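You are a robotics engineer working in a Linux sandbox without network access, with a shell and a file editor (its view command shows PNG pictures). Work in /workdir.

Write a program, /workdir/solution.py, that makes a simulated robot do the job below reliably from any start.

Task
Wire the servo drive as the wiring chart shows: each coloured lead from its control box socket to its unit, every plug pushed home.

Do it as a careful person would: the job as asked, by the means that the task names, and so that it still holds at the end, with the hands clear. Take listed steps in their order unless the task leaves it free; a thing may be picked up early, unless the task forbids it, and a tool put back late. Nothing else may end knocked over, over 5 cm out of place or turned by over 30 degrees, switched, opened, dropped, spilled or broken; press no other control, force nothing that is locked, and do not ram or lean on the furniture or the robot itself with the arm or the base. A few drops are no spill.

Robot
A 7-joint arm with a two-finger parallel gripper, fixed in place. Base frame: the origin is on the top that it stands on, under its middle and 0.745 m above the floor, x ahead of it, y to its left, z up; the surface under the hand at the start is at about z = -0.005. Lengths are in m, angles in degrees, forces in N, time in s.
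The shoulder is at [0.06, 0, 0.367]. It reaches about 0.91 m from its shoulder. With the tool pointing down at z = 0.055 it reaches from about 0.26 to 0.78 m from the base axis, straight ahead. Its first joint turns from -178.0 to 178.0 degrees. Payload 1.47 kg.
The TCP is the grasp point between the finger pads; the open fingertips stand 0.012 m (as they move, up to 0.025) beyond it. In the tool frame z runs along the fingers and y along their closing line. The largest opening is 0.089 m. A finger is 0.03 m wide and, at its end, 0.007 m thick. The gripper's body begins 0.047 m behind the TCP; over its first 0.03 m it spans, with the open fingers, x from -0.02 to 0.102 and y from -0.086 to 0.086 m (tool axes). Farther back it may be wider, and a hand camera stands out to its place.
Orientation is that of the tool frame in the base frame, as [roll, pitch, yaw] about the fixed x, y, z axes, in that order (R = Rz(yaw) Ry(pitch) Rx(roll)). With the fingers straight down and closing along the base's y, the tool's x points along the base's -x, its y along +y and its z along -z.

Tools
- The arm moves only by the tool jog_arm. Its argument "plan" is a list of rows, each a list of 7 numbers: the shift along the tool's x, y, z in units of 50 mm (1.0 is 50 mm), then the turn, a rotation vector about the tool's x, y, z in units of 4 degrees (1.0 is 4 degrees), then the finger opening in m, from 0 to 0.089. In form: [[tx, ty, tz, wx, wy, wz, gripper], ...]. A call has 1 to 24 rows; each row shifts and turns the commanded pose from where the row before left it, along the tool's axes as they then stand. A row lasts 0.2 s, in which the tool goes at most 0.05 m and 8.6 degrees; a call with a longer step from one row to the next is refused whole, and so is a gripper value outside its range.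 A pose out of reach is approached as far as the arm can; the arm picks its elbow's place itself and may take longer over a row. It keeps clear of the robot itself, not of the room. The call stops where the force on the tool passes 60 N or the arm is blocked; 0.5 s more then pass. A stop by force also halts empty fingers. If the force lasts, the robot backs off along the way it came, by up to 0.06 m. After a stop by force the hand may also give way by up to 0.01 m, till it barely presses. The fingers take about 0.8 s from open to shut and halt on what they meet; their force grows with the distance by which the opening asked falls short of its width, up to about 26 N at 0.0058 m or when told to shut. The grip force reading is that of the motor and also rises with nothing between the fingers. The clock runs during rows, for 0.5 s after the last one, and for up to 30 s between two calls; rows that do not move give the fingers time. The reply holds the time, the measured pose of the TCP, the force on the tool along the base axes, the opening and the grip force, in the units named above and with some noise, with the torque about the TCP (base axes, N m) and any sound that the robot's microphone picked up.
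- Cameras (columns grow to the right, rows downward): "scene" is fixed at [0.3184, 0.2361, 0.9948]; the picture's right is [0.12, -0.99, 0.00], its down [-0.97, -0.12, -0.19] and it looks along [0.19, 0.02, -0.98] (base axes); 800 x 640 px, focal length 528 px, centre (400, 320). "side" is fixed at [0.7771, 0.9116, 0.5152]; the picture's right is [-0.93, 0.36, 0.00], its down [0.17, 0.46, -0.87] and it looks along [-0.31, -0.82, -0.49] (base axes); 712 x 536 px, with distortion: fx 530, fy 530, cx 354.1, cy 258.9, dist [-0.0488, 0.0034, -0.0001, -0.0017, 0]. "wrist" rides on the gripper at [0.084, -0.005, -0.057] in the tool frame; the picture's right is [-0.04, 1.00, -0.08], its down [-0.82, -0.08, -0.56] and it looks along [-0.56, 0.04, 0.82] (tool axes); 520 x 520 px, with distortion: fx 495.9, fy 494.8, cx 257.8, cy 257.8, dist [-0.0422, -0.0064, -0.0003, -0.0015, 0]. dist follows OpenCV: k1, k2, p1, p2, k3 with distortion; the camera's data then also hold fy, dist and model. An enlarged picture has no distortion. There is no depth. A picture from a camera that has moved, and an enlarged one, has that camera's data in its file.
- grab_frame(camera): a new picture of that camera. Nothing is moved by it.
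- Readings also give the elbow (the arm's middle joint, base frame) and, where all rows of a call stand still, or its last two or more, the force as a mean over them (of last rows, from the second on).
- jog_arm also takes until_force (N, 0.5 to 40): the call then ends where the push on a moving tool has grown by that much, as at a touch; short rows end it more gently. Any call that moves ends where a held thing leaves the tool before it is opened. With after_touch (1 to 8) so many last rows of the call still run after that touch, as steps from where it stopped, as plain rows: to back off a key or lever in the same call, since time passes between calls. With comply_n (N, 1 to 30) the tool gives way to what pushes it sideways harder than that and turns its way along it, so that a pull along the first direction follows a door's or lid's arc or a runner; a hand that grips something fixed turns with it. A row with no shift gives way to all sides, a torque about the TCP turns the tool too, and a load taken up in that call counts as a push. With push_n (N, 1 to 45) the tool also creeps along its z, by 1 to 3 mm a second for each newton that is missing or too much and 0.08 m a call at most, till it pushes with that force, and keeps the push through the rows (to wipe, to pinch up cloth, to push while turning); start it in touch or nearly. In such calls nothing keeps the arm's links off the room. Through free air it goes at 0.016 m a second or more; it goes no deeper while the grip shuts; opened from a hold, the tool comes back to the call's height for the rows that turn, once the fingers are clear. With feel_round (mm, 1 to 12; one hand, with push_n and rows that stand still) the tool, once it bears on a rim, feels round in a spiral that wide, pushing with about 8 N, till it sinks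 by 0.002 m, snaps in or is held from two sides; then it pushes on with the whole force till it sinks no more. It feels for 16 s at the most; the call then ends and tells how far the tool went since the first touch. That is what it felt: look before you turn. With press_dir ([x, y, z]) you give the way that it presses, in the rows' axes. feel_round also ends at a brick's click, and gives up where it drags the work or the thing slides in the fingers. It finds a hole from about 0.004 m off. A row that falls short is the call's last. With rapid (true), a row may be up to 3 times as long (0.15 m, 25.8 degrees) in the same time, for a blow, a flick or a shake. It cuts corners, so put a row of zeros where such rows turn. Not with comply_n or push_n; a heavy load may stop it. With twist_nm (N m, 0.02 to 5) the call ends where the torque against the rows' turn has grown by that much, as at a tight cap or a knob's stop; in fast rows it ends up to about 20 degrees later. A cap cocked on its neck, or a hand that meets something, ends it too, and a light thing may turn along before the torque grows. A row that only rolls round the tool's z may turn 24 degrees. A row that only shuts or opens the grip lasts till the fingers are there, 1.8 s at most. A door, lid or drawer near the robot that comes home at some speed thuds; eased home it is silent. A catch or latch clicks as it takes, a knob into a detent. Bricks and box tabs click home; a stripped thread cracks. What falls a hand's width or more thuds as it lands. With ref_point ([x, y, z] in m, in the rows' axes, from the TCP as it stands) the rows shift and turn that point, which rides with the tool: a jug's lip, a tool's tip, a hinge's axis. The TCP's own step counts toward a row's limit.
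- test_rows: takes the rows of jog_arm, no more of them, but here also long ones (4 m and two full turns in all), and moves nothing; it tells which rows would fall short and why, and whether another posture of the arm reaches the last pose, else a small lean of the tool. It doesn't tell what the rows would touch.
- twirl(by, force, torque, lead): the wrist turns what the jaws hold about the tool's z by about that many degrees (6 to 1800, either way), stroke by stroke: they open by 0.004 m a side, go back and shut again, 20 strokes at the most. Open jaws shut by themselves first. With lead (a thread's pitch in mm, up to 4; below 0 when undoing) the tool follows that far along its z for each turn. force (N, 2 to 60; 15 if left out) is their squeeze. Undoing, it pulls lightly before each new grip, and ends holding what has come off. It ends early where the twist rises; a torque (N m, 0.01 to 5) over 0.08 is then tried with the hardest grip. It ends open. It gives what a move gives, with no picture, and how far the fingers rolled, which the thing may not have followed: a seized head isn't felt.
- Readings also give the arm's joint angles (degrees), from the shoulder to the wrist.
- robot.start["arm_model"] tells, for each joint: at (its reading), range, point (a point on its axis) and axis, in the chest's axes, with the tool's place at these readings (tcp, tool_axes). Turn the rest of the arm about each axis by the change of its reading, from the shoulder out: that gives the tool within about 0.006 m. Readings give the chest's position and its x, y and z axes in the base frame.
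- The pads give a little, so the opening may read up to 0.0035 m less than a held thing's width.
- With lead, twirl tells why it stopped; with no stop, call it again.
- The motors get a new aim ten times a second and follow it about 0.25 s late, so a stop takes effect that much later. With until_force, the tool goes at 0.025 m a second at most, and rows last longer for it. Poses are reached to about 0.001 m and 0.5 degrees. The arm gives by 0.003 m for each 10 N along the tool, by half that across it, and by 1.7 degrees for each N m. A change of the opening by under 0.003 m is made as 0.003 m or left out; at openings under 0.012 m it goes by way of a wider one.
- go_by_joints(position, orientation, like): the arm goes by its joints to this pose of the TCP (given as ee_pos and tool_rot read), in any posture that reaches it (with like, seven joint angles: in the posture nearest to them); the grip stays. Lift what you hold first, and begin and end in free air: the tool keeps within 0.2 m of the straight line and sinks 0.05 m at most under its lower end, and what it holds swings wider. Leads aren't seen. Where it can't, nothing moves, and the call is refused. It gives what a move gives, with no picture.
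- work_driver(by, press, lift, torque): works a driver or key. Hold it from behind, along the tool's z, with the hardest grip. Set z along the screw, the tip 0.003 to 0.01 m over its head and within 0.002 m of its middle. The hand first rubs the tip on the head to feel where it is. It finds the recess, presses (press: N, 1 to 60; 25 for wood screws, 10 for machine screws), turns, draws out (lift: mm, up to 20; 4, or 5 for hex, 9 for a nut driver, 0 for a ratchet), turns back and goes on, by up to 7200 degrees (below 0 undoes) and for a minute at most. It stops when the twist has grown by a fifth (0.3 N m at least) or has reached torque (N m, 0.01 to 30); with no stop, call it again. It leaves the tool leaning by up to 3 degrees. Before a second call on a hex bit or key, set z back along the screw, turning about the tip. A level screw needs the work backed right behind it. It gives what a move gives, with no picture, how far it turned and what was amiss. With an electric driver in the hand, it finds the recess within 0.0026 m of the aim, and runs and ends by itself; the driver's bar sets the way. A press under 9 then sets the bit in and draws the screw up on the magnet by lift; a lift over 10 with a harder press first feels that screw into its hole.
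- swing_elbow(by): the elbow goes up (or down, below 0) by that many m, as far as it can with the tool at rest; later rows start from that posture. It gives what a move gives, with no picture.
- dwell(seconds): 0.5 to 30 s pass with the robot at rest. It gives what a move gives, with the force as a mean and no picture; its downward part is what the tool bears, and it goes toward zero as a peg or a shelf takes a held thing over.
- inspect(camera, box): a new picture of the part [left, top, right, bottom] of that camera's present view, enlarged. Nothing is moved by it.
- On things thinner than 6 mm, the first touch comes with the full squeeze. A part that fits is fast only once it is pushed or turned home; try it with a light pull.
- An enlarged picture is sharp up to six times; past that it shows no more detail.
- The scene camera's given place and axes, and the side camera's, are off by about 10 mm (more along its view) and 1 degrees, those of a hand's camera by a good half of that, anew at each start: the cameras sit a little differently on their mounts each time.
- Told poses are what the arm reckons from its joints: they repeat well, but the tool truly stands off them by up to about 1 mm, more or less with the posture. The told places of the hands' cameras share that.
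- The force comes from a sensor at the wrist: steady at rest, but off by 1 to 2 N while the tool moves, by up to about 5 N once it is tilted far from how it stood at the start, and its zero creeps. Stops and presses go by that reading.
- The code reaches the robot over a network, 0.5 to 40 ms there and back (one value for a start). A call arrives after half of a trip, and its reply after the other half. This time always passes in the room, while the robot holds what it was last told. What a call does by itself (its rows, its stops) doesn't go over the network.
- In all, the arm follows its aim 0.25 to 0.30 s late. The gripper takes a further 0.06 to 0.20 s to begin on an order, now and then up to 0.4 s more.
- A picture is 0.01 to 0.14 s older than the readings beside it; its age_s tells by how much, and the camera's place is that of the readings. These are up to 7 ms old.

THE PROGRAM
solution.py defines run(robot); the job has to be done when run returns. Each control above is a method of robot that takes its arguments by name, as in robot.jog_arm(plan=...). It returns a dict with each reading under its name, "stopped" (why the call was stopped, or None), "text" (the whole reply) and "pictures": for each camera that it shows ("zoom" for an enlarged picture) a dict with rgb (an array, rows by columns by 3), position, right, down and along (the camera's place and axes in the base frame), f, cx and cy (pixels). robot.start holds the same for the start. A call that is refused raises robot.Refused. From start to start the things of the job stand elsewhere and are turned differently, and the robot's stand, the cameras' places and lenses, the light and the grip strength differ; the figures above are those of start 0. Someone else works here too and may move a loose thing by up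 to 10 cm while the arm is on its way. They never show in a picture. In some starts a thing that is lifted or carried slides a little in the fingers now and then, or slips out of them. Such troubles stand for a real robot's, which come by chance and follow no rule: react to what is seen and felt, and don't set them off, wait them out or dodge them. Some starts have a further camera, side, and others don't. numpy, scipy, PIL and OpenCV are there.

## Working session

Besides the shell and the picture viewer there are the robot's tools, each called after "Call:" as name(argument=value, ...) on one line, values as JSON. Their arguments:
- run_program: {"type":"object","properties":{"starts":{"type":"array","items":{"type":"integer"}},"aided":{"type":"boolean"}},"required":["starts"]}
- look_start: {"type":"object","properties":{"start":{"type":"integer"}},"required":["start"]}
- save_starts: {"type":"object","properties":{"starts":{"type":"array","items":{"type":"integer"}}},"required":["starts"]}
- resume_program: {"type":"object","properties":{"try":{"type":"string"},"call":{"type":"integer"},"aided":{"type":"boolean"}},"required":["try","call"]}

Start 0 reads:
t: 0.0
ee_pos: [0.4368, -0.1524, 0.2959]
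tool_rot: [-179.8, -0.1, -179.6]
contact_force: [0.0, 0.0, 0.0]
torque: [0.0, 0.0, 0.0]
grip_width: 0.0889
gripper_force: 0.0
joint angles: [-49.2, -11.1, 26.2, 132.9, 5.6, 57.2, 153.1]
elbow: [0.071, 0.023, 0.664]
chest position: [0.0001, -0.0002, 0.3671]
chest axes: [[1.0, 0.0, 0.0], [0.0, 1.0, 0.0], [0.0, 0.0, 1.0]]
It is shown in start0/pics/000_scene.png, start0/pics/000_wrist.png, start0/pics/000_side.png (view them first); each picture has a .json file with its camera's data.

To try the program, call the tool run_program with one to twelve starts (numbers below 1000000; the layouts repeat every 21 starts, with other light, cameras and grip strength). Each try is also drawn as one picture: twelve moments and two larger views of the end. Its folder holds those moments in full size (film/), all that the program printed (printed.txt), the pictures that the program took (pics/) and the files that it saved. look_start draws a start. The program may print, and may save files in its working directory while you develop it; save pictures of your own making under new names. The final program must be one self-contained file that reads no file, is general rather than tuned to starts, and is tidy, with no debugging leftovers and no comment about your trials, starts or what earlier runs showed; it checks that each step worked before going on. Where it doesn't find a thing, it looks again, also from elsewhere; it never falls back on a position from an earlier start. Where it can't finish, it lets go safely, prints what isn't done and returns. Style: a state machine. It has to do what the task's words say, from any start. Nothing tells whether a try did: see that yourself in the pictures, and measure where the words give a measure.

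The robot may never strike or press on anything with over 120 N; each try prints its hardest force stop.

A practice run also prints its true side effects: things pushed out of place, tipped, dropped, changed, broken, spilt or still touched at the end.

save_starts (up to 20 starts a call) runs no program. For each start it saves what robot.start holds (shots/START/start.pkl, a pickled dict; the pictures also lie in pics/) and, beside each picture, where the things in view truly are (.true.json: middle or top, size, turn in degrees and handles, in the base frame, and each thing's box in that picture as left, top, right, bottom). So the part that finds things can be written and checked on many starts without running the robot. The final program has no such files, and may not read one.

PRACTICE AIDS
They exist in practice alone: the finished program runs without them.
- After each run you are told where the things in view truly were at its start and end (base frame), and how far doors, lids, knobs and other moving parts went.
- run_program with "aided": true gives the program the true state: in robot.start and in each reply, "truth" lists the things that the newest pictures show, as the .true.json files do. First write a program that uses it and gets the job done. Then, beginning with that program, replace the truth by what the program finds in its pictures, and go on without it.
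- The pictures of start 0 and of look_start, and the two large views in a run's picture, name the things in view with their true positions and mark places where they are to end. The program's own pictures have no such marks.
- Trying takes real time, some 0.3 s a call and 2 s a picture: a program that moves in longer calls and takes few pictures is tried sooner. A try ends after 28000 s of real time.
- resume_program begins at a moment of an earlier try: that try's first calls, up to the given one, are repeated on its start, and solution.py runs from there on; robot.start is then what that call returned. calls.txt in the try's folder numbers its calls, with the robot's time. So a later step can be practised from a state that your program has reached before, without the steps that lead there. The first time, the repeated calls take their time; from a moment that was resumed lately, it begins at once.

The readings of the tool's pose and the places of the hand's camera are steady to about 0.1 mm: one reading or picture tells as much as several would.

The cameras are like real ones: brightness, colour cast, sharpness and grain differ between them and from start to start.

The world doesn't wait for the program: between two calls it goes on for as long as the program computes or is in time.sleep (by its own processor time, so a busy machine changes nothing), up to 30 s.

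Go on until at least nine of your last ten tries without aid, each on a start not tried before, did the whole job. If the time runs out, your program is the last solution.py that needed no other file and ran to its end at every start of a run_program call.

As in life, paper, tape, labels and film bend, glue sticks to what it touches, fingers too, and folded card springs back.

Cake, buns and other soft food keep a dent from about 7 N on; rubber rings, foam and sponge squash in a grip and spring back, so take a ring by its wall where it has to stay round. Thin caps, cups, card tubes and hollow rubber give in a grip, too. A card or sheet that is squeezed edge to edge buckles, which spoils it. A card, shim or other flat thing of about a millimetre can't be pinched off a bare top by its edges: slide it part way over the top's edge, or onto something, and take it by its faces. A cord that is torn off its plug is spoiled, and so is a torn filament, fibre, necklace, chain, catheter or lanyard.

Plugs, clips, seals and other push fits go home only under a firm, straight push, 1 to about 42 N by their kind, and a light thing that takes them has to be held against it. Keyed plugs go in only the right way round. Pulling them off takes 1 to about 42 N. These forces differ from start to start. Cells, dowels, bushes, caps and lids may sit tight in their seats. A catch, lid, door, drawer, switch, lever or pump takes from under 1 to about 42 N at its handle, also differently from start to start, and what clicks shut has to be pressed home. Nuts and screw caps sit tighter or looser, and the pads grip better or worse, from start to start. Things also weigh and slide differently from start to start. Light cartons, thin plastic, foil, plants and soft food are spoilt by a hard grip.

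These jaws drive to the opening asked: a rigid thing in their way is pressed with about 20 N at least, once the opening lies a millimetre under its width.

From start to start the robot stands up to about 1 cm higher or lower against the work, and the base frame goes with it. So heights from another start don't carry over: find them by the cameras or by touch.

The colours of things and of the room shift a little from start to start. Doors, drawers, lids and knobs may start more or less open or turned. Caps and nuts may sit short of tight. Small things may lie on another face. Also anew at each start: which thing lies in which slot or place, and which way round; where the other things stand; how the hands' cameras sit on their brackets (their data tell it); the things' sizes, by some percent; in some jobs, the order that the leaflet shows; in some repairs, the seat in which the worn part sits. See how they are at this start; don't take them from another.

```bash
cd /workdir && ls -laR . | head -50 && cat start0/pics/*.json
```

```text
.:
total 16
drwxr-xr-x  4 agent agent 4096 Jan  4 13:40 .
drwxr-xr-x 22 root  root  4096 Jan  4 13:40 ..
drwxr-xr-x  2 agent agent 4096 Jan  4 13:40 pics
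drwxr-xr-x  3 agent agent 4096 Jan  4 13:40 start0

./pics:
total 8
drwxr-xr-x 2 agent agent 4096 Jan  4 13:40 .
drwxr-xr-x 4 agent agent 4096 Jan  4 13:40 ..

./start0:
total 12
drwxr-xr-x 3 agent agent 4096 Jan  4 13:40 .
drwxr-xr-x 4 agent agent 4096 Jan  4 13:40 ..
drwxr-xr-x 2 agent agent 4096 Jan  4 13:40 pics

./start0/pics:
total 1560
drwxr-xr-x 2 agent agent   4096 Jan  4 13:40 .
drwxr-xr-x 3 agent agent   4096 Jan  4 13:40 ..
-rw-r--r-- 1 agent agent    198 Jan  1  1970 000_scene.json
-rw-r--r-- 1 agent agent 748452 Jan  1  1970 000_scene.png
-rw-r--r-- 1 agent agent    277 Jan  1  1970 000_side.json
-rw-r--r-- 1 agent agent 482856 Jan  1  1970 000_side.png
-rw-r--r-- 1 agent agent    279 Jan  1  1970 000_wrist.json
-rw-r--r-- 1 agent agent 340659 Jan  1  1970 000_wrist.png
{"position": [0.3184, 0.2361, 0.9948], "right": [0.1239, -0.9923, 0.0], "down": [-0.9743, -0.1216, -0.1897], "along": [0.1883, 0.0235, -0.9818], "f": 528.1, "cx": 400.0, "cy": 320.0, "age_s": 0.088}{"position": [0.7771, 0.9116, 0.5152], "right": [-0.9344, 0.3563, 0.0], "down": [0.1739, 0.4559, -0.8729], "along": [-0.311, -0.8156, -0.4879], "f": 530.0, "cx": 354.1, "cy": 258.9, "fy": 530.0, "dist": [-0.0488, 0.0034, -0.0001, -0.0017, 0], "model": "radial", "age_s": 0.085}{"position": [0.3523, -0.1582, 0.3523], "right": [0.0373, 0.9961, 0.0806], "down": [0.8257, -0.0762, 0.559], "along": [0.5629, 0.0457, -0.8253], "f": 495.9, "cx": 257.8, "cy": 257.8, "fy": 494.8, "dist": [-0.0422, -0.0064, -0.0003, -0.0015, 0], "model": "radial", "age_s": 0.044}
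```

View /workdir/start0/pics/000_scene.png

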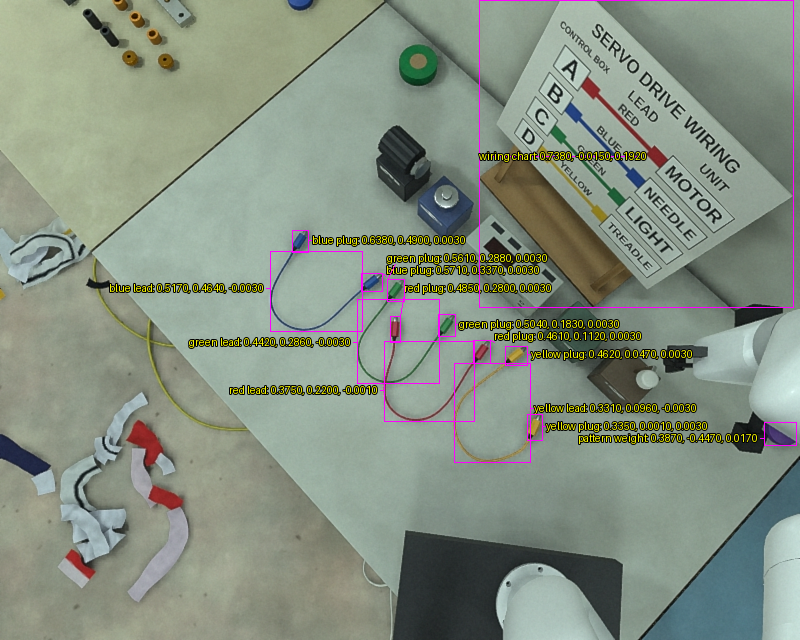

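View /workdir/start0/pics/000_wrist.png

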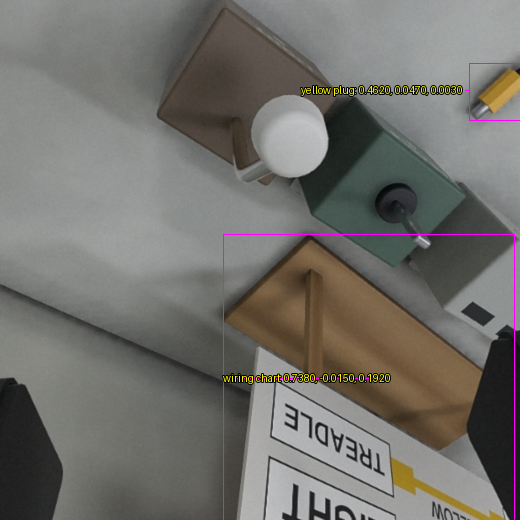

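View /workdir/start0/pics/000_side.png

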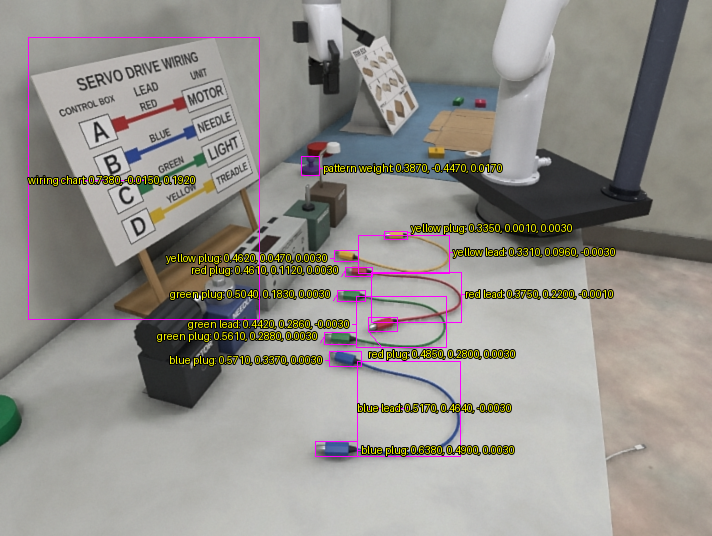

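Call:
save_starts(starts=[0,1,2,3,4,5,6,7,8,9,10,11,12,13,14,15,16,17,18,19])

```text
shots/0: start.pkl, pics/000_scene.true.json, pics/000_wrist.true.json, pics/000_side.true.json
shots/1: start.pkl, pics/000_scene.true.json, pics/000_wrist.true.json, pics/000_side.true.json
shots/2: start.pkl, pics/000_scene.true.json, pics/000_wrist.true.json, pics/000_side.true.json
shots/3: start.pkl, pics/000_scene.true.json, pics/000_wrist.true.json, pics/000_side.true.json
shots/4: start.pkl, pics/000_scene.true.json, pics/000_wrist.true.json, pics/000_side.true.json
shots/5: start.pkl, pics/000_scene.true.json, pics/000_wrist.true.json, pics/000_side.true.json
shots/6: start.pkl, pics/000_scene.true.json, pics/000_wrist.true.json, pics/000_side.true.json
shots/7: start.pkl, pics/000_scene.true.json, pics/000_wrist.true.json, pics/000_side.true.json
shots/8: start.pkl, pics/000_scene.true.json, pics/000_wrist.true.json, pics/000_side.true.json
shots/9: start.pkl, pics/000_scene.true.json, pics/000_wrist.true.json, pics/000_side.true.json
shots/10: start.pkl, pics/000_scene.true.json, pics/000_wrist.true.json, pics/000_side.true.json
shots/11: start.pkl, pics/000_scene.true.json, pics/000_wrist.true.json, pics/000_side.true.json
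shots/12: start.pkl, pics/000_scene.true.json, pics/000_wrist.true.json, pics/000_side.true.json
shots/13: start.pkl, pics/000_scene.true.json, pics/000_wrist.true.json, pics/000_side.true.json
shots/14: start.pkl, pics/000_scene.true.json, pics/000_wrist.true.json, pics/000_side.true.json
shots/15: start.pkl, pics/000_scene.true.json, pics/000_wrist.true.json, pics/000_side.true.json
shots/16: start.pkl, pics/000_scene.true.json, pics/000_wrist.true.json, pics/000_side.true.json
shots/17: start.pkl, pics/000_scene.true.json, pics/000_wrist.true.json, pics/000_side.true.json
shots/18: start.pkl, pics/000_scene.true.json, pics/000_wrist.true.json, pics/000_side.true.json
shots/19: start.pkl, pics/000_scene.true.json, pics/000_wrist.true.json, pics/000_side.true.json
```

Call:
look_start(start=1)

```text
t: 0.0
ee_pos: [-0.1376, -0.3947, 0.3232]
tool_rot: [-180.0, 0.0, -180.0]
contact_force: [0.0, 0.0, 0.0]
torque: [0.0, 0.0, 0.0]
grip_width: 0.0887
gripper_force: 0.1
joint angles: [-118.8, -5.0, 2.2, 123.1, 0.2, 61.8, 63.2]
elbow: [0.049, -0.025, 0.663]
chest position: [-0.0, 0.0001, 0.3669]
chest axes: [[1.0, 0.0, 0.0], [0.0, 1.0, 0.0], [0.0, 0.0, 1.0]]
pictures: runs/002_start1/pics/000_scene.png, runs/002_start1/pics/000_wrist.png, runs/002_start1/pics/000_side.png
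```

```bash
cd /workdir && ls shots/0 shots/0/pics; cat shots/0/pics/000_scene.true.json; echo; python3 -c "
import pickle
d=pickle.load(open('shots/0/start.pkl','rb'))
for k,v in d.items():
    if k=='pictures':
        for c,p in v.items(): print(c,{a:(b if a!='rgb' else b.shape) for a,b in p.items()})
    else: print(k,v)
"; nproc; free -g; python3 -c "import cv2,scipy,numpy,PIL;print(cv2.__version__,scipy.__version__,numpy.__version__,PIL.__version__)"; pip list 2>/dev/null; fc-list | head
```

```text
shots/0:
pics
start.pkl

shots/0/pics:
000_scene.json
000_scene.png
000_scene.true.json
000_side.json
000_side.png
000_side.true.json
000_wrist.json
000_wrist.png
000_wrist.true.json
{"time_s": 0.0, "things": [{"name": "red lead", "centre": [0.375, 0.22, -0.001], "corners": [[0.441, 0.123, 0.003], [0.462, 0.278, 0.003], [0.341, 0.274, 0.0], [0.332, 0.188, -0.003]], "top_z": 0.003, "box": [384, 341, 474, 421]}, {"name": "red plug", "centre": [0.485, 0.28, 0.003], "size": [0.016, 0.016, 0.049], "yaw": -87.0, "tilt": 90, "foot_top_z": [-0.005, 0.011], "box": [390, 316, 400, 342]}, {"name": "red plug", "centre": [0.461, 0.112, 0.003], "size": [0.016, 0.016, 0.049], "yaw": -119.0, "tilt": 90, "foot_top_z": [-0.005, 0.011], "box": [473, 340, 490, 363]}, {"name": "blue lead", "centre": [0.517, 0.464, -0.003], "corners": [[0.554, 0.352, 0.003], [0.617, 0.499, 0.003], [0.504, 0.525, -0.003], [0.467, 0.438, -0.003]], "top_z": 0.003, "box": [270, 251, 362, 331]}, {"name": "blue plug", "centre": [0.638, 0.49, 0.003], "size": [0.016, 0.016, 0.049], "yaw": -113.0, "tilt": 90, "foot_top_z": [-0.005, 0.011], "box": [292, 230, 308, 252]}, {"name": "blue plug", "centre": [0.571, 0.337, 0.003], "size": [0.016, 0.016, 0.049], "yaw": -133.0, "tilt": 90, "foot_top_z": [-0.005, 0.011], "box":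 [361, 273, 382, 291]}, {"name": "green lead", "centre": [0.442, 0.286, -0.003], "corners": [[0.484, 0.194, 0.003], [0.541, 0.299, 0.003], [0.429, 0.343, -0.003], [0.384, 0.27, -0.003]], "top_z": 0.003, "box": [357, 299, 439, 383]}, {"name": "green plug", "centre": [0.561, 0.288, 0.003], "size": [0.016, 0.016, 0.049], "yaw": -119.0, "tilt": 90, "foot_top_z": [-0.005, 0.011], "box": [387, 279, 404, 301]}, {"name": "green plug", "centre": [0.504, 0.183, 0.003], "size": [0.016, 0.016, 0.049], "yaw": -119.0, "tilt": 90, "foot_top_z": [-0.005, 0.011], "box": [438, 314, 455, 336]}, {"name": "yellow lead", "centre": [0.331, 0.096, -0.003], "corners": [[0.446, 0.063, 0.003], [0.363, 0.14, -0.003], [0.266, 0.107, -0.003], [0.3, 0.014, 0.0]], "top_z": 0.003, "box": [454, 363, 530, 462]}, {"name": "yellow plug", "centre": [0.462, 0.047, 0.003], "size": [0.016, 0.016, 0.049], "yaw": -135.0, "tilt": 90, "foot_top_z": [-0.005, 0.011], "box": [505, 346, 527, 365]}, {"name": "yellow plug", "centre": [0.335, 0.001, 0.003], "size": [0.016, 0.016, 0.049], "yaw": -109.0, "tilt": 90, "foot_top_z": [-0.005, 0.011], "box": [527, 414, 542, 440]}, {"name": "wiring chart", "centre": [0.738, -0.015, 0.192], "size": [0.399, 0.123, 0.393], "yaw": -135.0, "tilt": 0, "foot_top_z": [-0.005, 0.388], "box": [479, 0, 793, 307]}, {"name": "pattern weight", "centre": [0.387, -0.447, 0.017], "size": [0.057, 0.057, 0.045], "yaw": -69.0, "tilt": 0, "foot_top_z": [-0.005, 0.04], "box": [764, 422, 796, 445]}]}
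stopped None
text t: 0.0
ee_pos: [0.4368, -0.1524, 0.2959]
tool_rot: [-179.8, -0.1, -179.6]
contact_force: [0.0, 0.0, 0.0]
torque: [0.0, 0.0, 0.0]
grip_width: 0.0889
gripper_force: 0.0
joint angles: [-49.2, -11.1, 26.2, 132.9, 5.6, 57.2, 153.1]
elbow: [0.071, 0.023, 0.664]
chest position: [0.0001, -0.0002, 0.3671]
chest axes: [[1.0, 0.0, 0.0], [0.0, 1.0, 0.0], [0.0, 0.0, 1.0]]
t 0.0
ee_pos [0.4368, -0.1524, 0.2959]
tool_rot [-179.8, -0.1, -179.6]
contact_force [0.0, 0.0, 0.0]
torque [0.0, 0.0, 0.0]
grip_width 0.0889
gripper_force 0.0
joint angles [-49.2, -11.1, 26.2, 132.9, 5.6, 57.2, 153.1]
elbow [0.071, 0.023, 0.664]
chest position [0.0001, -0.0002, 0.3671]
chest axes [[1.0, 0.0, 0.0], [0.0, 1.0, 0.0], [0.0, 0.0, 1.0]]
scene {'position': array([0.3184, 0.2361, 0.9948]), 'right': array([ 0.1239, -0.9923,  0.    ]), 'down': array([-0.9743, -0.1216, -0.1897]), 'along': array([ 0.1883,  0.0235, -0.9818]), 'f': 528.1, 'cx': 400.0, 'cy': 320.0, 'age_s': 0.088, 'rgb': (640, 800, 3)}
wrist {'position': array([ 0.3523, -0.1582,  0.3523]), 'right': array([0.0373, 0.9961, 0.0806]), 'down': array([ 0.8257, -0.0762,  0.559 ]), 'along': array([ 0.5629,  0.0457, -0.8253]), 'f': 495.9, 'cx': 257.8, 'cy': 257.8, 'fy': 494.8, 'dist': array([-0.0422, -0.0064, -0.0003, -0.0015,  0.    ]), 'model': 'radial', 'age_s': 0.044, 'rgb': (520, 520, 3)}
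side {'position': array([0.7771, 0.9116, 0.5152]), 'right': array([-0.9344,  0.3563,  0.    ]), 'down': array([ 0.1739,  0.4559, -0.8729]), 'along': array([-0.311 , -0.8156, -0.4879]), 'f': 530.0, 'cx': 354.1, 'cy': 258.9, 'fy': 530.0, 'dist': array([-0.0488,  0.0034, -0.0001, -0.0017,  0.    ]), 'model': 'radial', 'age_s': 0.085, 'rgb': (536, 712, 3)}
arm_model {'at': [-49.23, -11.09, 26.2, 132.93, 5.56, 57.17, 153.12], 'range': [[-175.0, 175.0], [-116.0, 118.0], [-175.0, 175.0], [-3.0, 181.0], [-175.0, 175.0], [-95.0, 178.0], [-175.0, 175.0]], 'point': [[0.06, 0.0, 0.0], [0.06, 0.0, 0.0], [0.0232, 0.0427, 0.2876], [0.0709, 0.0228, 0.2966], [0.3691, -0.1178, 0.1757], [0.3691, -0.1178, 0.1757], [0.437, -0.152, 0.0787]], 'axis': [[0.0, 0.0, 1.0], [0.7573, 0.653, 0.0], [-0.1256, 0.1456, 0.9813], [0.3966, 0.914, -0.0849], [0.7513, -0.3764, -0.5421], [0.4459, 0.8951, -0.0035], [-0.0016, -0.0032, -1.0]], 'slides': [False, False, False, False, False, False, False], 'tcp': [0.4368, -0.1525, -0.0711], 'tool_axes': [[-1.0, -0.0071, 0.0016], [-0.0071, 1.0, -0.0031], [-0.0016, -0.0032, -1.0]]}
2
               total        used        free      shared  buff/cache   available
Mem:               3           0           3           0           0           3
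Swap:              0           0           0
4.12.0 1.16.1 2.3.5 12.3.0bash: fc-list: command not found
```

Call:
save_starts(starts=[20,21,22,23,24,25,26,27,28,29,30,31,32,33,34,35,36,37,38,39])

```text
shots/20: start.pkl, pics/000_scene.true.json, pics/000_wrist.true.json, pics/000_side.true.json
shots/21: start.pkl, pics/000_scene.true.json, pics/000_wrist.true.json, pics/000_side.true.json
shots/22: start.pkl, pics/000_scene.true.json, pics/000_wrist.true.json, pics/000_side.true.json
shots/23: start.pkl, pics/000_scene.true.json, pics/000_wrist.true.json, pics/000_side.true.json
shots/24: start.pkl, pics/000_scene.true.json, pics/000_wrist.true.json, pics/000_side.true.json
shots/25: start.pkl, pics/000_scene.true.json, pics/000_wrist.true.json, pics/000_side.true.json
shots/26: start.pkl, pics/000_scene.true.json, pics/000_wrist.true.json, pics/000_side.true.json
shots/27: start.pkl, pics/000_scene.true.json, pics/000_wrist.true.json, pics/000_side.true.json
shots/28: start.pkl, pics/000_scene.true.json, pics/000_wrist.true.json, pics/000_side.true.json
shots/29: start.pkl, pics/000_scene.true.json, pics/000_wrist.true.json, pics/000_side.true.json
shots/30: start.pkl, pics/000_scene.true.json, pics/000_wrist.true.json, pics/000_side.true.json
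shots/31: start.pkl, pics/000_scene.true.json, pics/000_wrist.true.json, pics/000_side.true.json
shots/32: start.pkl, pics/000_scene.true.json, pics/000_wrist.true.json, pics/000_side.true.json
shots/33: start.pkl, pics/000_scene.true.json, pics/000_wrist.true.json, pics/000_side.true.json
shots/34: start.pkl, pics/000_scene.true.json, pics/000_wrist.true.json, pics/000_side.true.json
shots/35: start.pkl, pics/000_scene.true.json, pics/000_wrist.true.json, pics/000_side.true.json
shots/36: start.pkl, pics/000_scene.true.json, pics/000_wrist.true.json, pics/000_side.true.json
shots/37: start.pkl, pics/000_scene.true.json, pics/000_wrist.true.json, pics/000_side.true.json
shots/38: start.pkl, pics/000_scene.true.json, pics/000_wrist.true.json, pics/000_side.true.json
shots/39: start.pkl, pics/000_scene.true.json, pics/000_wrist.true.json, pics/000_side.true.json
```

```bash
cd /workdir && mkdir -p tools view && cat > tools/montage.py <<'E'
import sys, cv2, numpy as np
def montage(files, out, cols, scale=1.0, labels=None):
    ims=[]
    for i,f in enumerate(files):
        im=cv2.imread(f) if isinstance(f,str) else f.copy()
        if scale!=1: im=cv2.resize(im,None,fx=scale,fy=scale,interpolation=cv2.INTER_AREA if scale<1 else cv2.INTER_CUBIC)
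        if labels: cv2.putText(im,str(labels[i]),(5,20),0,0.6,(0,0,255),2)
        ims.append(im)
    h=max(i.shape[0] for i in ims); w=max(i.shape[1] for i in ims)
    rows=(len(ims)+cols-1)//cols
    M=np.zeros((rows*h,cols*w,3),np.uint8)
    for k,im in enumerate(ims):
        if im.ndim==2: im=cv2.cvtColor(im,cv2.COLOR_GRAY2BGR)
        M[k//cols*h:k//cols*h+im.shape[0],k%cols*w:k%cols*w+im.shape[1]]=im
    cv2.imwrite(out,M)
if __name__=='__main__':
    montage(sys.argv[4:],sys.argv[1],int(sys.argv[2]),float(sys.argv[3]),[f.split('/')[-1][:-4] if 'runs' in f else f.split('/')[1] for f in sys.argv[4:]])
E
python3 tools/montage.py view/a.png 3 0.8 $(for i in 1 2 3 4 5 6; do echo shots/$i/pics/000_scene.png; done)
python3 tools/montage.py view/b.png 4 0.6 $(for i in 7 8 9 10 11 12 13 14 15 16 17 18 ; do echo shots/$i/pics/000_scene.png; done)
python3 -c "
import pickle,json,numpy as np
for i in range(40):
    d=pickle.load(open(f'shots/{i}/start.pkl','rb'))
    t=json.load(open(f'shots/{i}/pics/000_scene.true.json'))['things']
    c=[x for x in t if x['name']=='wiring chart']
    p=d['pictures']
    print(i,d['ee_pos'],round(d['tool_rot'][2]),p['scene']['position'].round(2),p['scene']['f'],round(p['wrist']['f']),c and (c[0]['centre'],c[0]['yaw']),sum('plug' in x['name'] for x in t),[x['size'] for x in t if 'plug' in x['name']][0])
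print(set(x['name'] for i in range(40) for cam in ['scene','side','wrist'] for x in json.load(open(f'shots/{i}/pics/000_{cam}.true.json'))['things']))
"
```

```text
0 [0.4368, -0.1524, 0.2959] -180 [0.32 0.24 0.99] 528.1 496 ([0.738, -0.015, 0.192], -135.0) 8 [0.016, 0.016, 0.049]
1 [-0.1376, -0.3947, 0.3232] -180 [ 0.06 -0.51  1.06] 632.0 414 [] 8 [0.016, 0.016, 0.051]
2 [-0.0626, -0.3882, 0.3201] -180 [-0.1  -0.44  1.34] 879.2 420 [] 8 [0.016, 0.016, 0.051]
3 [0.3309, -0.1972, 0.3079] -180 [ 0.11 -0.59  0.99] 544.5 488 ([0.583, -0.422, 0.218], -91.0) 8 [0.017, 0.017, 0.052]
4 [0.3035, 0.2608, 0.2984] -180 [0.56 0.41 0.94] 594.9 458 [] 8 [0.016, 0.016, 0.049]
5 [0.2085, -0.4869, 0.3727] -180 [ 0.43 -0.39  1.01] 642.0 508 [] 8 [0.016, 0.016, 0.052]
6 [0.3809, 0.0928, 0.3803] 180 [ 0.43 -0.35  1.01] 520.1 480 ([0.657, 0.047, 0.184], -45.0) 8 [0.016, 0.016, 0.05]
7 [0.4329, -0.2965, 0.3264] 180 [ 0.02 -0.39  0.98] 634.7 419 ([0.601, -0.442, 0.182], -91.0) 8 [0.016, 0.016, 0.049]
8 [0.3968, 0.2385, 0.3748] -180 [0.49 0.37 1.04] 617.6 466 [] 8 [0.016, 0.016, 0.051]
9 [0.172, -0.3982, 0.2969] -180 [-0.16 -0.5   0.97] 543.7 444 ([0.454, -0.455, 0.203], -97.0) 8 [0.016, 0.016, 0.05]
10 [0.2774, 0.4035, 0.3003] -180 [ 0.68 -0.    1.01] 581.6 427 ([0.535, 0.482, 0.202], -2.0) 8 [0.017, 0.017, 0.052]
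11 [0.4577, -0.0694, 0.2978] 180 [0.47 0.32 0.98] 537.7 497 ([0.723, -0.153, 0.193], -141.0) 8 [0.017, 0.017, 0.052]
12 [0.4574, -0.0695, 0.3021] 180 [ 0.4  -0.16  1.07] 558.7 496 [] 8 [0.016, 0.016, 0.051]
13 [0.2, -0.4599, 0.3494] 180 [ 0.31 -0.19  0.99] 710.5 477 [] 8 [0.016, 0.016, 0.051]
14 [0.4538, 0.0878, 0.2775] -180 [0.04 0.45 1.  ] 651.9 449 ([0.63, 0.46, 0.204], -92.0) 8 [0.016, 0.016, 0.049]
15 [0.3978, -0.2718, 0.3511] -180 [-0.05 -0.64  0.98] 583.2 488 ([0.525, -0.426, 0.198], -104.0) 8 [0.016, 0.016, 0.049]
16 [0.4502, -0.1053, 0.3359] 180 [0.59 0.04 1.02] 618.8 460 [] 8 [0.016, 0.016, 0.049]
17 [-0.1235, -0.4552, 0.3243] 180 [ 0.16 -0.59  1.03] 544.8 473 [] 8 [0.016, 0.016, 0.049]
18 [0.2343, -0.3786, 0.3237] -180 [ 0.3  -0.39  1.05] 656.9 468 [] 8 [0.016, 0.016, 0.05]
19 [0.297, -0.3878, 0.3325] -180 [ 0.11 -0.56  1.  ] 549.4 472 ([0.587, -0.393, 0.185], -85.0) 8 [0.017, 0.017, 0.052]
20 [0.3735, 0.3522, 0.2753] -180 [ 0.66 -0.03  0.96] 635.4 502 ([0.338, 0.52, 0.199], 8.0) 8 [0.017, 0.017, 0.052]
21 [0.4521, 0.0993, 0.293] 180 [0.23 0.42 1.32] 879.2 500 ([0.738, -0.015, 0.192], -135.0) 8 [0.016, 0.016, 0.049]
22 [0.3111, -0.2626, 0.3791] 180 [-0.18 -0.74  1.29] 879.2 530 [] 8 [0.016, 0.016, 0.051]
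23 [0.305, -0.338, 0.3617] 180 [ 0.08 -0.69  0.98] 591.9 430 ([0.549, -0.45, 0.212], -95.0) 8 [0.016, 0.016, 0.051]
24 [0.1913, -0.3323, 0.3696] -180 [ 0.09 -0.69  0.96] 571.6 463 [] 8 [0.017, 0.017, 0.052]
25 [0.3501, 0.2815, 0.2847] -180 [0.29 0.12 1.  ] 680.4 429 [] 8 [0.016, 0.016, 0.049]
26 [0.151, -0.4828, 0.3086] -180 [ 0.15 -0.56  0.99] 637.7 424 [] 8 [0.016, 0.016, 0.052]
27 [0.5329, 0.0121, 0.314] 180 [ 0.45 -0.39  1.  ] 576.9 472 ([0.657, 0.047, 0.184], -45.0) 8 [0.016, 0.016, 0.05]
28 [-0.0361, -0.4966, 0.3327] 180 [ 0.09 -0.63  0.97] 621.2 505 [] 8 [0.016, 0.016, 0.049]
29 [0.4631, -0.0051, 0.3354] -180 [0.4  0.36 1.03] 665.6 456 ([0.754, -0.137, 0.212], -140.0) 7 [0.016, 0.016, 0.051]
30 [-0.0846, -0.4081, 0.2924] 180 [-0.08 -0.61  0.98] 527.7 441 [] 8 [0.016, 0.016, 0.05]
31 [0.4161, 0.3341, 0.3287] 180 [ 0.67 -0.06  1.  ] 655.6 445 ([0.535, 0.482, 0.202], -2.0) 8 [0.017, 0.017, 0.052]
32 [0.362, -0.0472, 0.3819] 180 [0.45 0.3  0.98] 545.4 425 [] 8 [0.017, 0.017, 0.052]
33 [0.3975, -0.2085, 0.3202] -180 [ 0.58 -0.01  1.38] 879.2 442 [] 8 [0.016, 0.016, 0.051]
34 [0.2601, -0.3194, 0.3588] -180 [-0.03 -0.45  1.33] 879.2 478 ([0.592, -0.45, 0.195], -88.0) 8 [0.016, 0.016, 0.051]
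35 [-0.0887, 0.4596, 0.2898] -180 [0.14 0.53 1.02] 550.7 476 [] 8 [0.016, 0.016, 0.049]
36 [0.368, -0.2807, 0.377] -180 [ 0.06 -0.49  1.03] 550.5 522 ([0.525, -0.426, 0.198], -104.0) 8 [0.016, 0.016, 0.049]
37 [0.453, 0.0916, 0.2976] 180 [0.33 0.02 1.01] 722.4 467 [] 8 [0.016, 0.016, 0.049]
38 [0.2121, -0.3016, 0.3458] 180 [ 0.11 -0.48  1.  ] 631.1 428 [] 8 [0.016, 0.016, 0.049]
39 [0.427, -0.1699, 0.3732] -180 [ 0.04 -0.19  1.01] 538.1 464 ([0.623, -0.464, 0.203], -92.0) 8 [0.016, 0.016, 0.05]
{'green lead', 'yellow plug', 'red plug', 'blue plug', 'binding reel', 'red lead', 'yellow lead', 'green plug', 'pattern weight', 'blue lead', 'wiring chart'}
```

View /workdir/view/a.png

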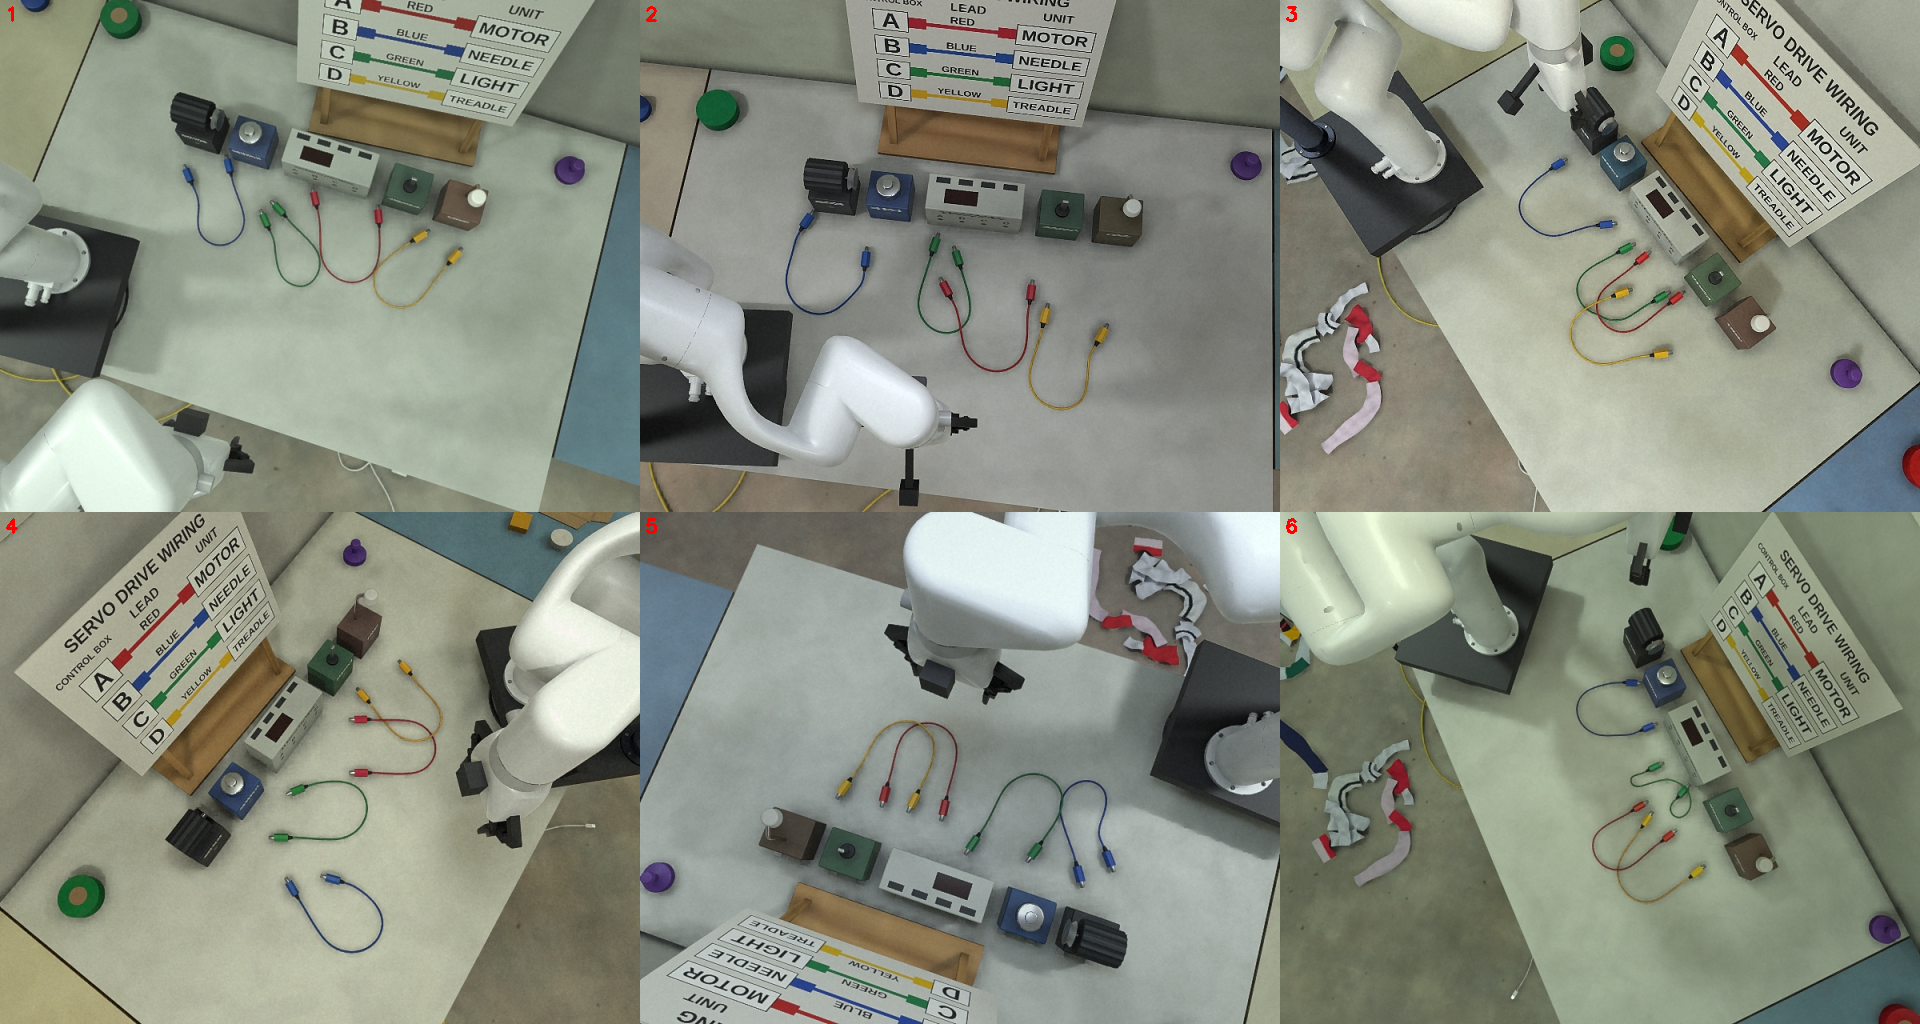

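View /workdir/view/b.png

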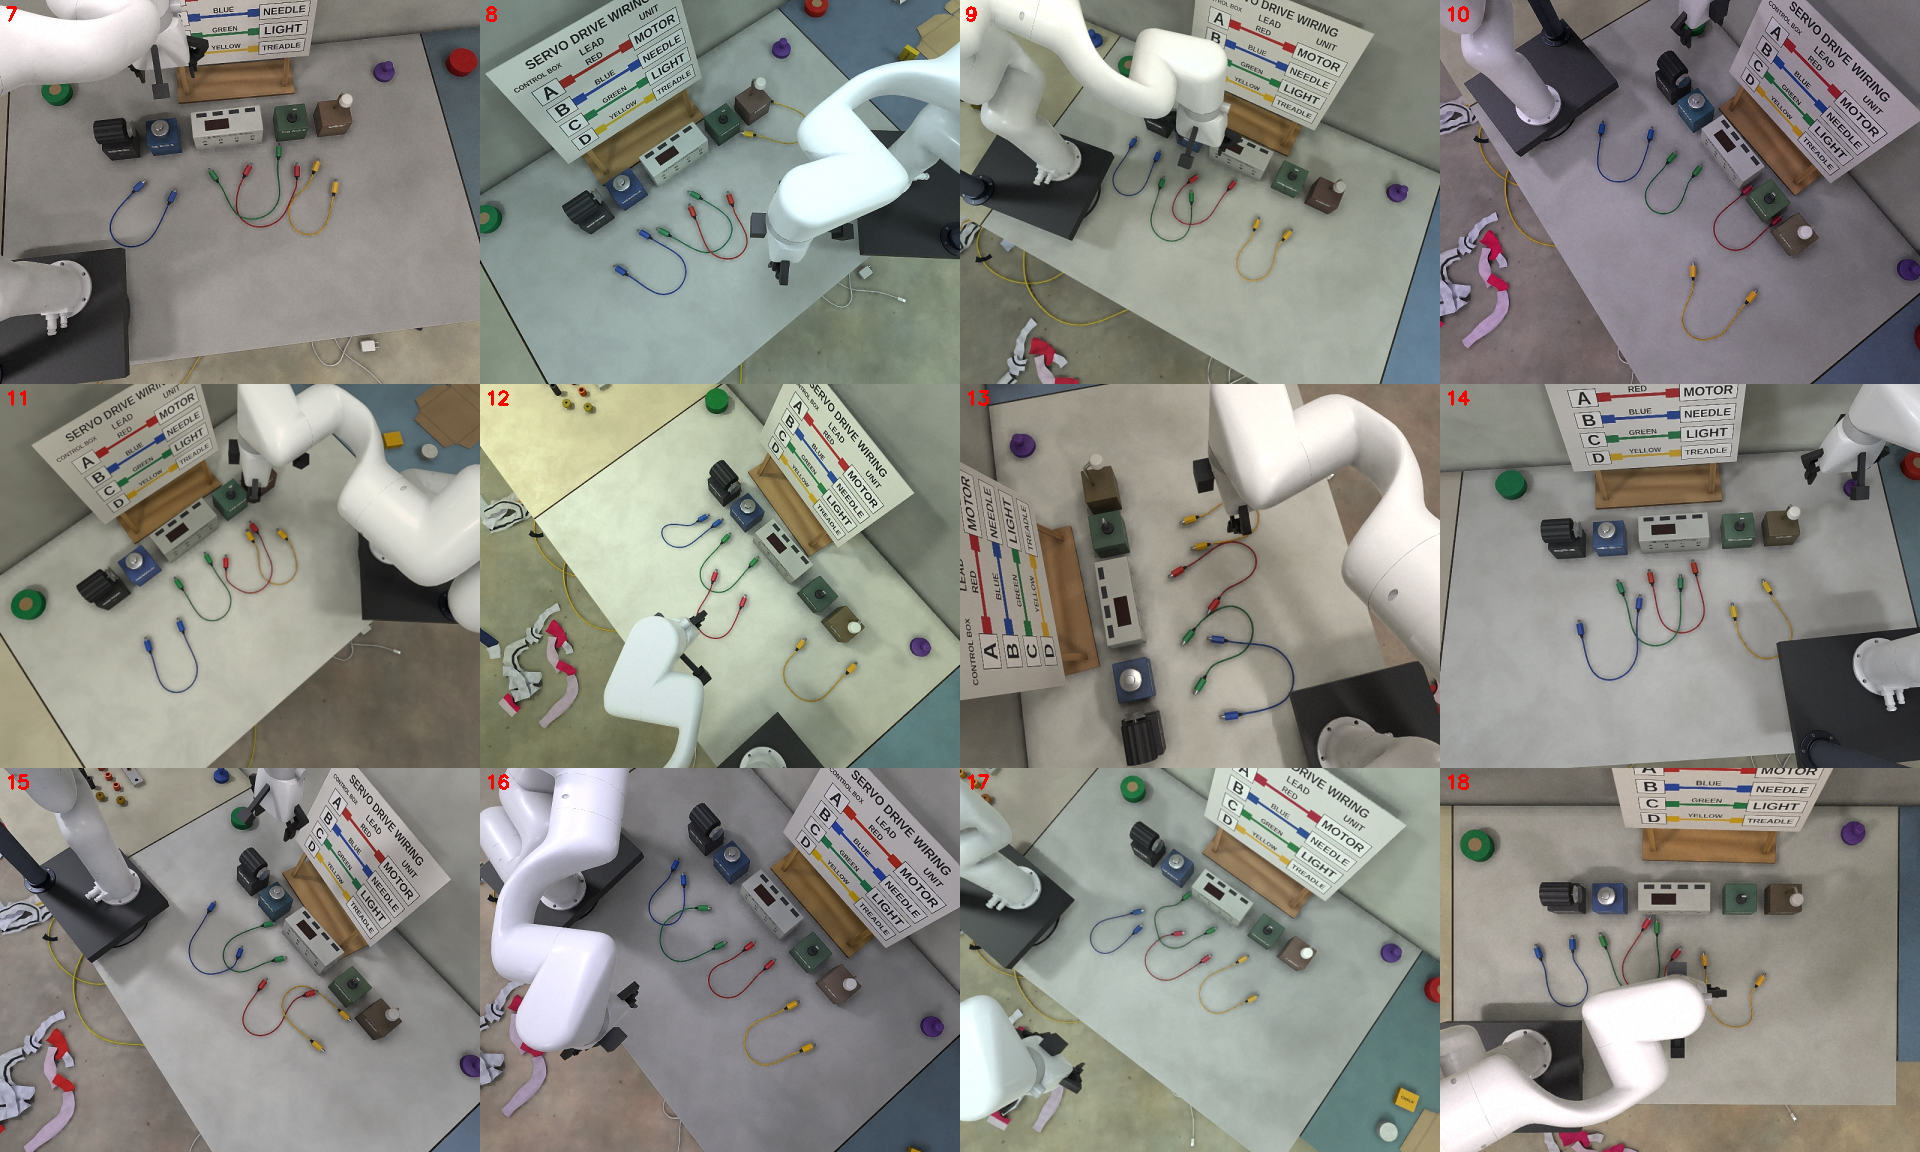

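```bash
cd /workdir && python3 tools/montage.py view/a.png 4 0.65 $(for i in 1 2 3 4 5 6 7 8 9 10 11 12; do echo shots/$i/pics/000_side.png; done)
python3 tools/montage.py view/b.png 5 0.5 $(for i in $(seq 19 38) ; do echo shots/$i/pics/000_scene.png; done)
```

```text
(no output)
```

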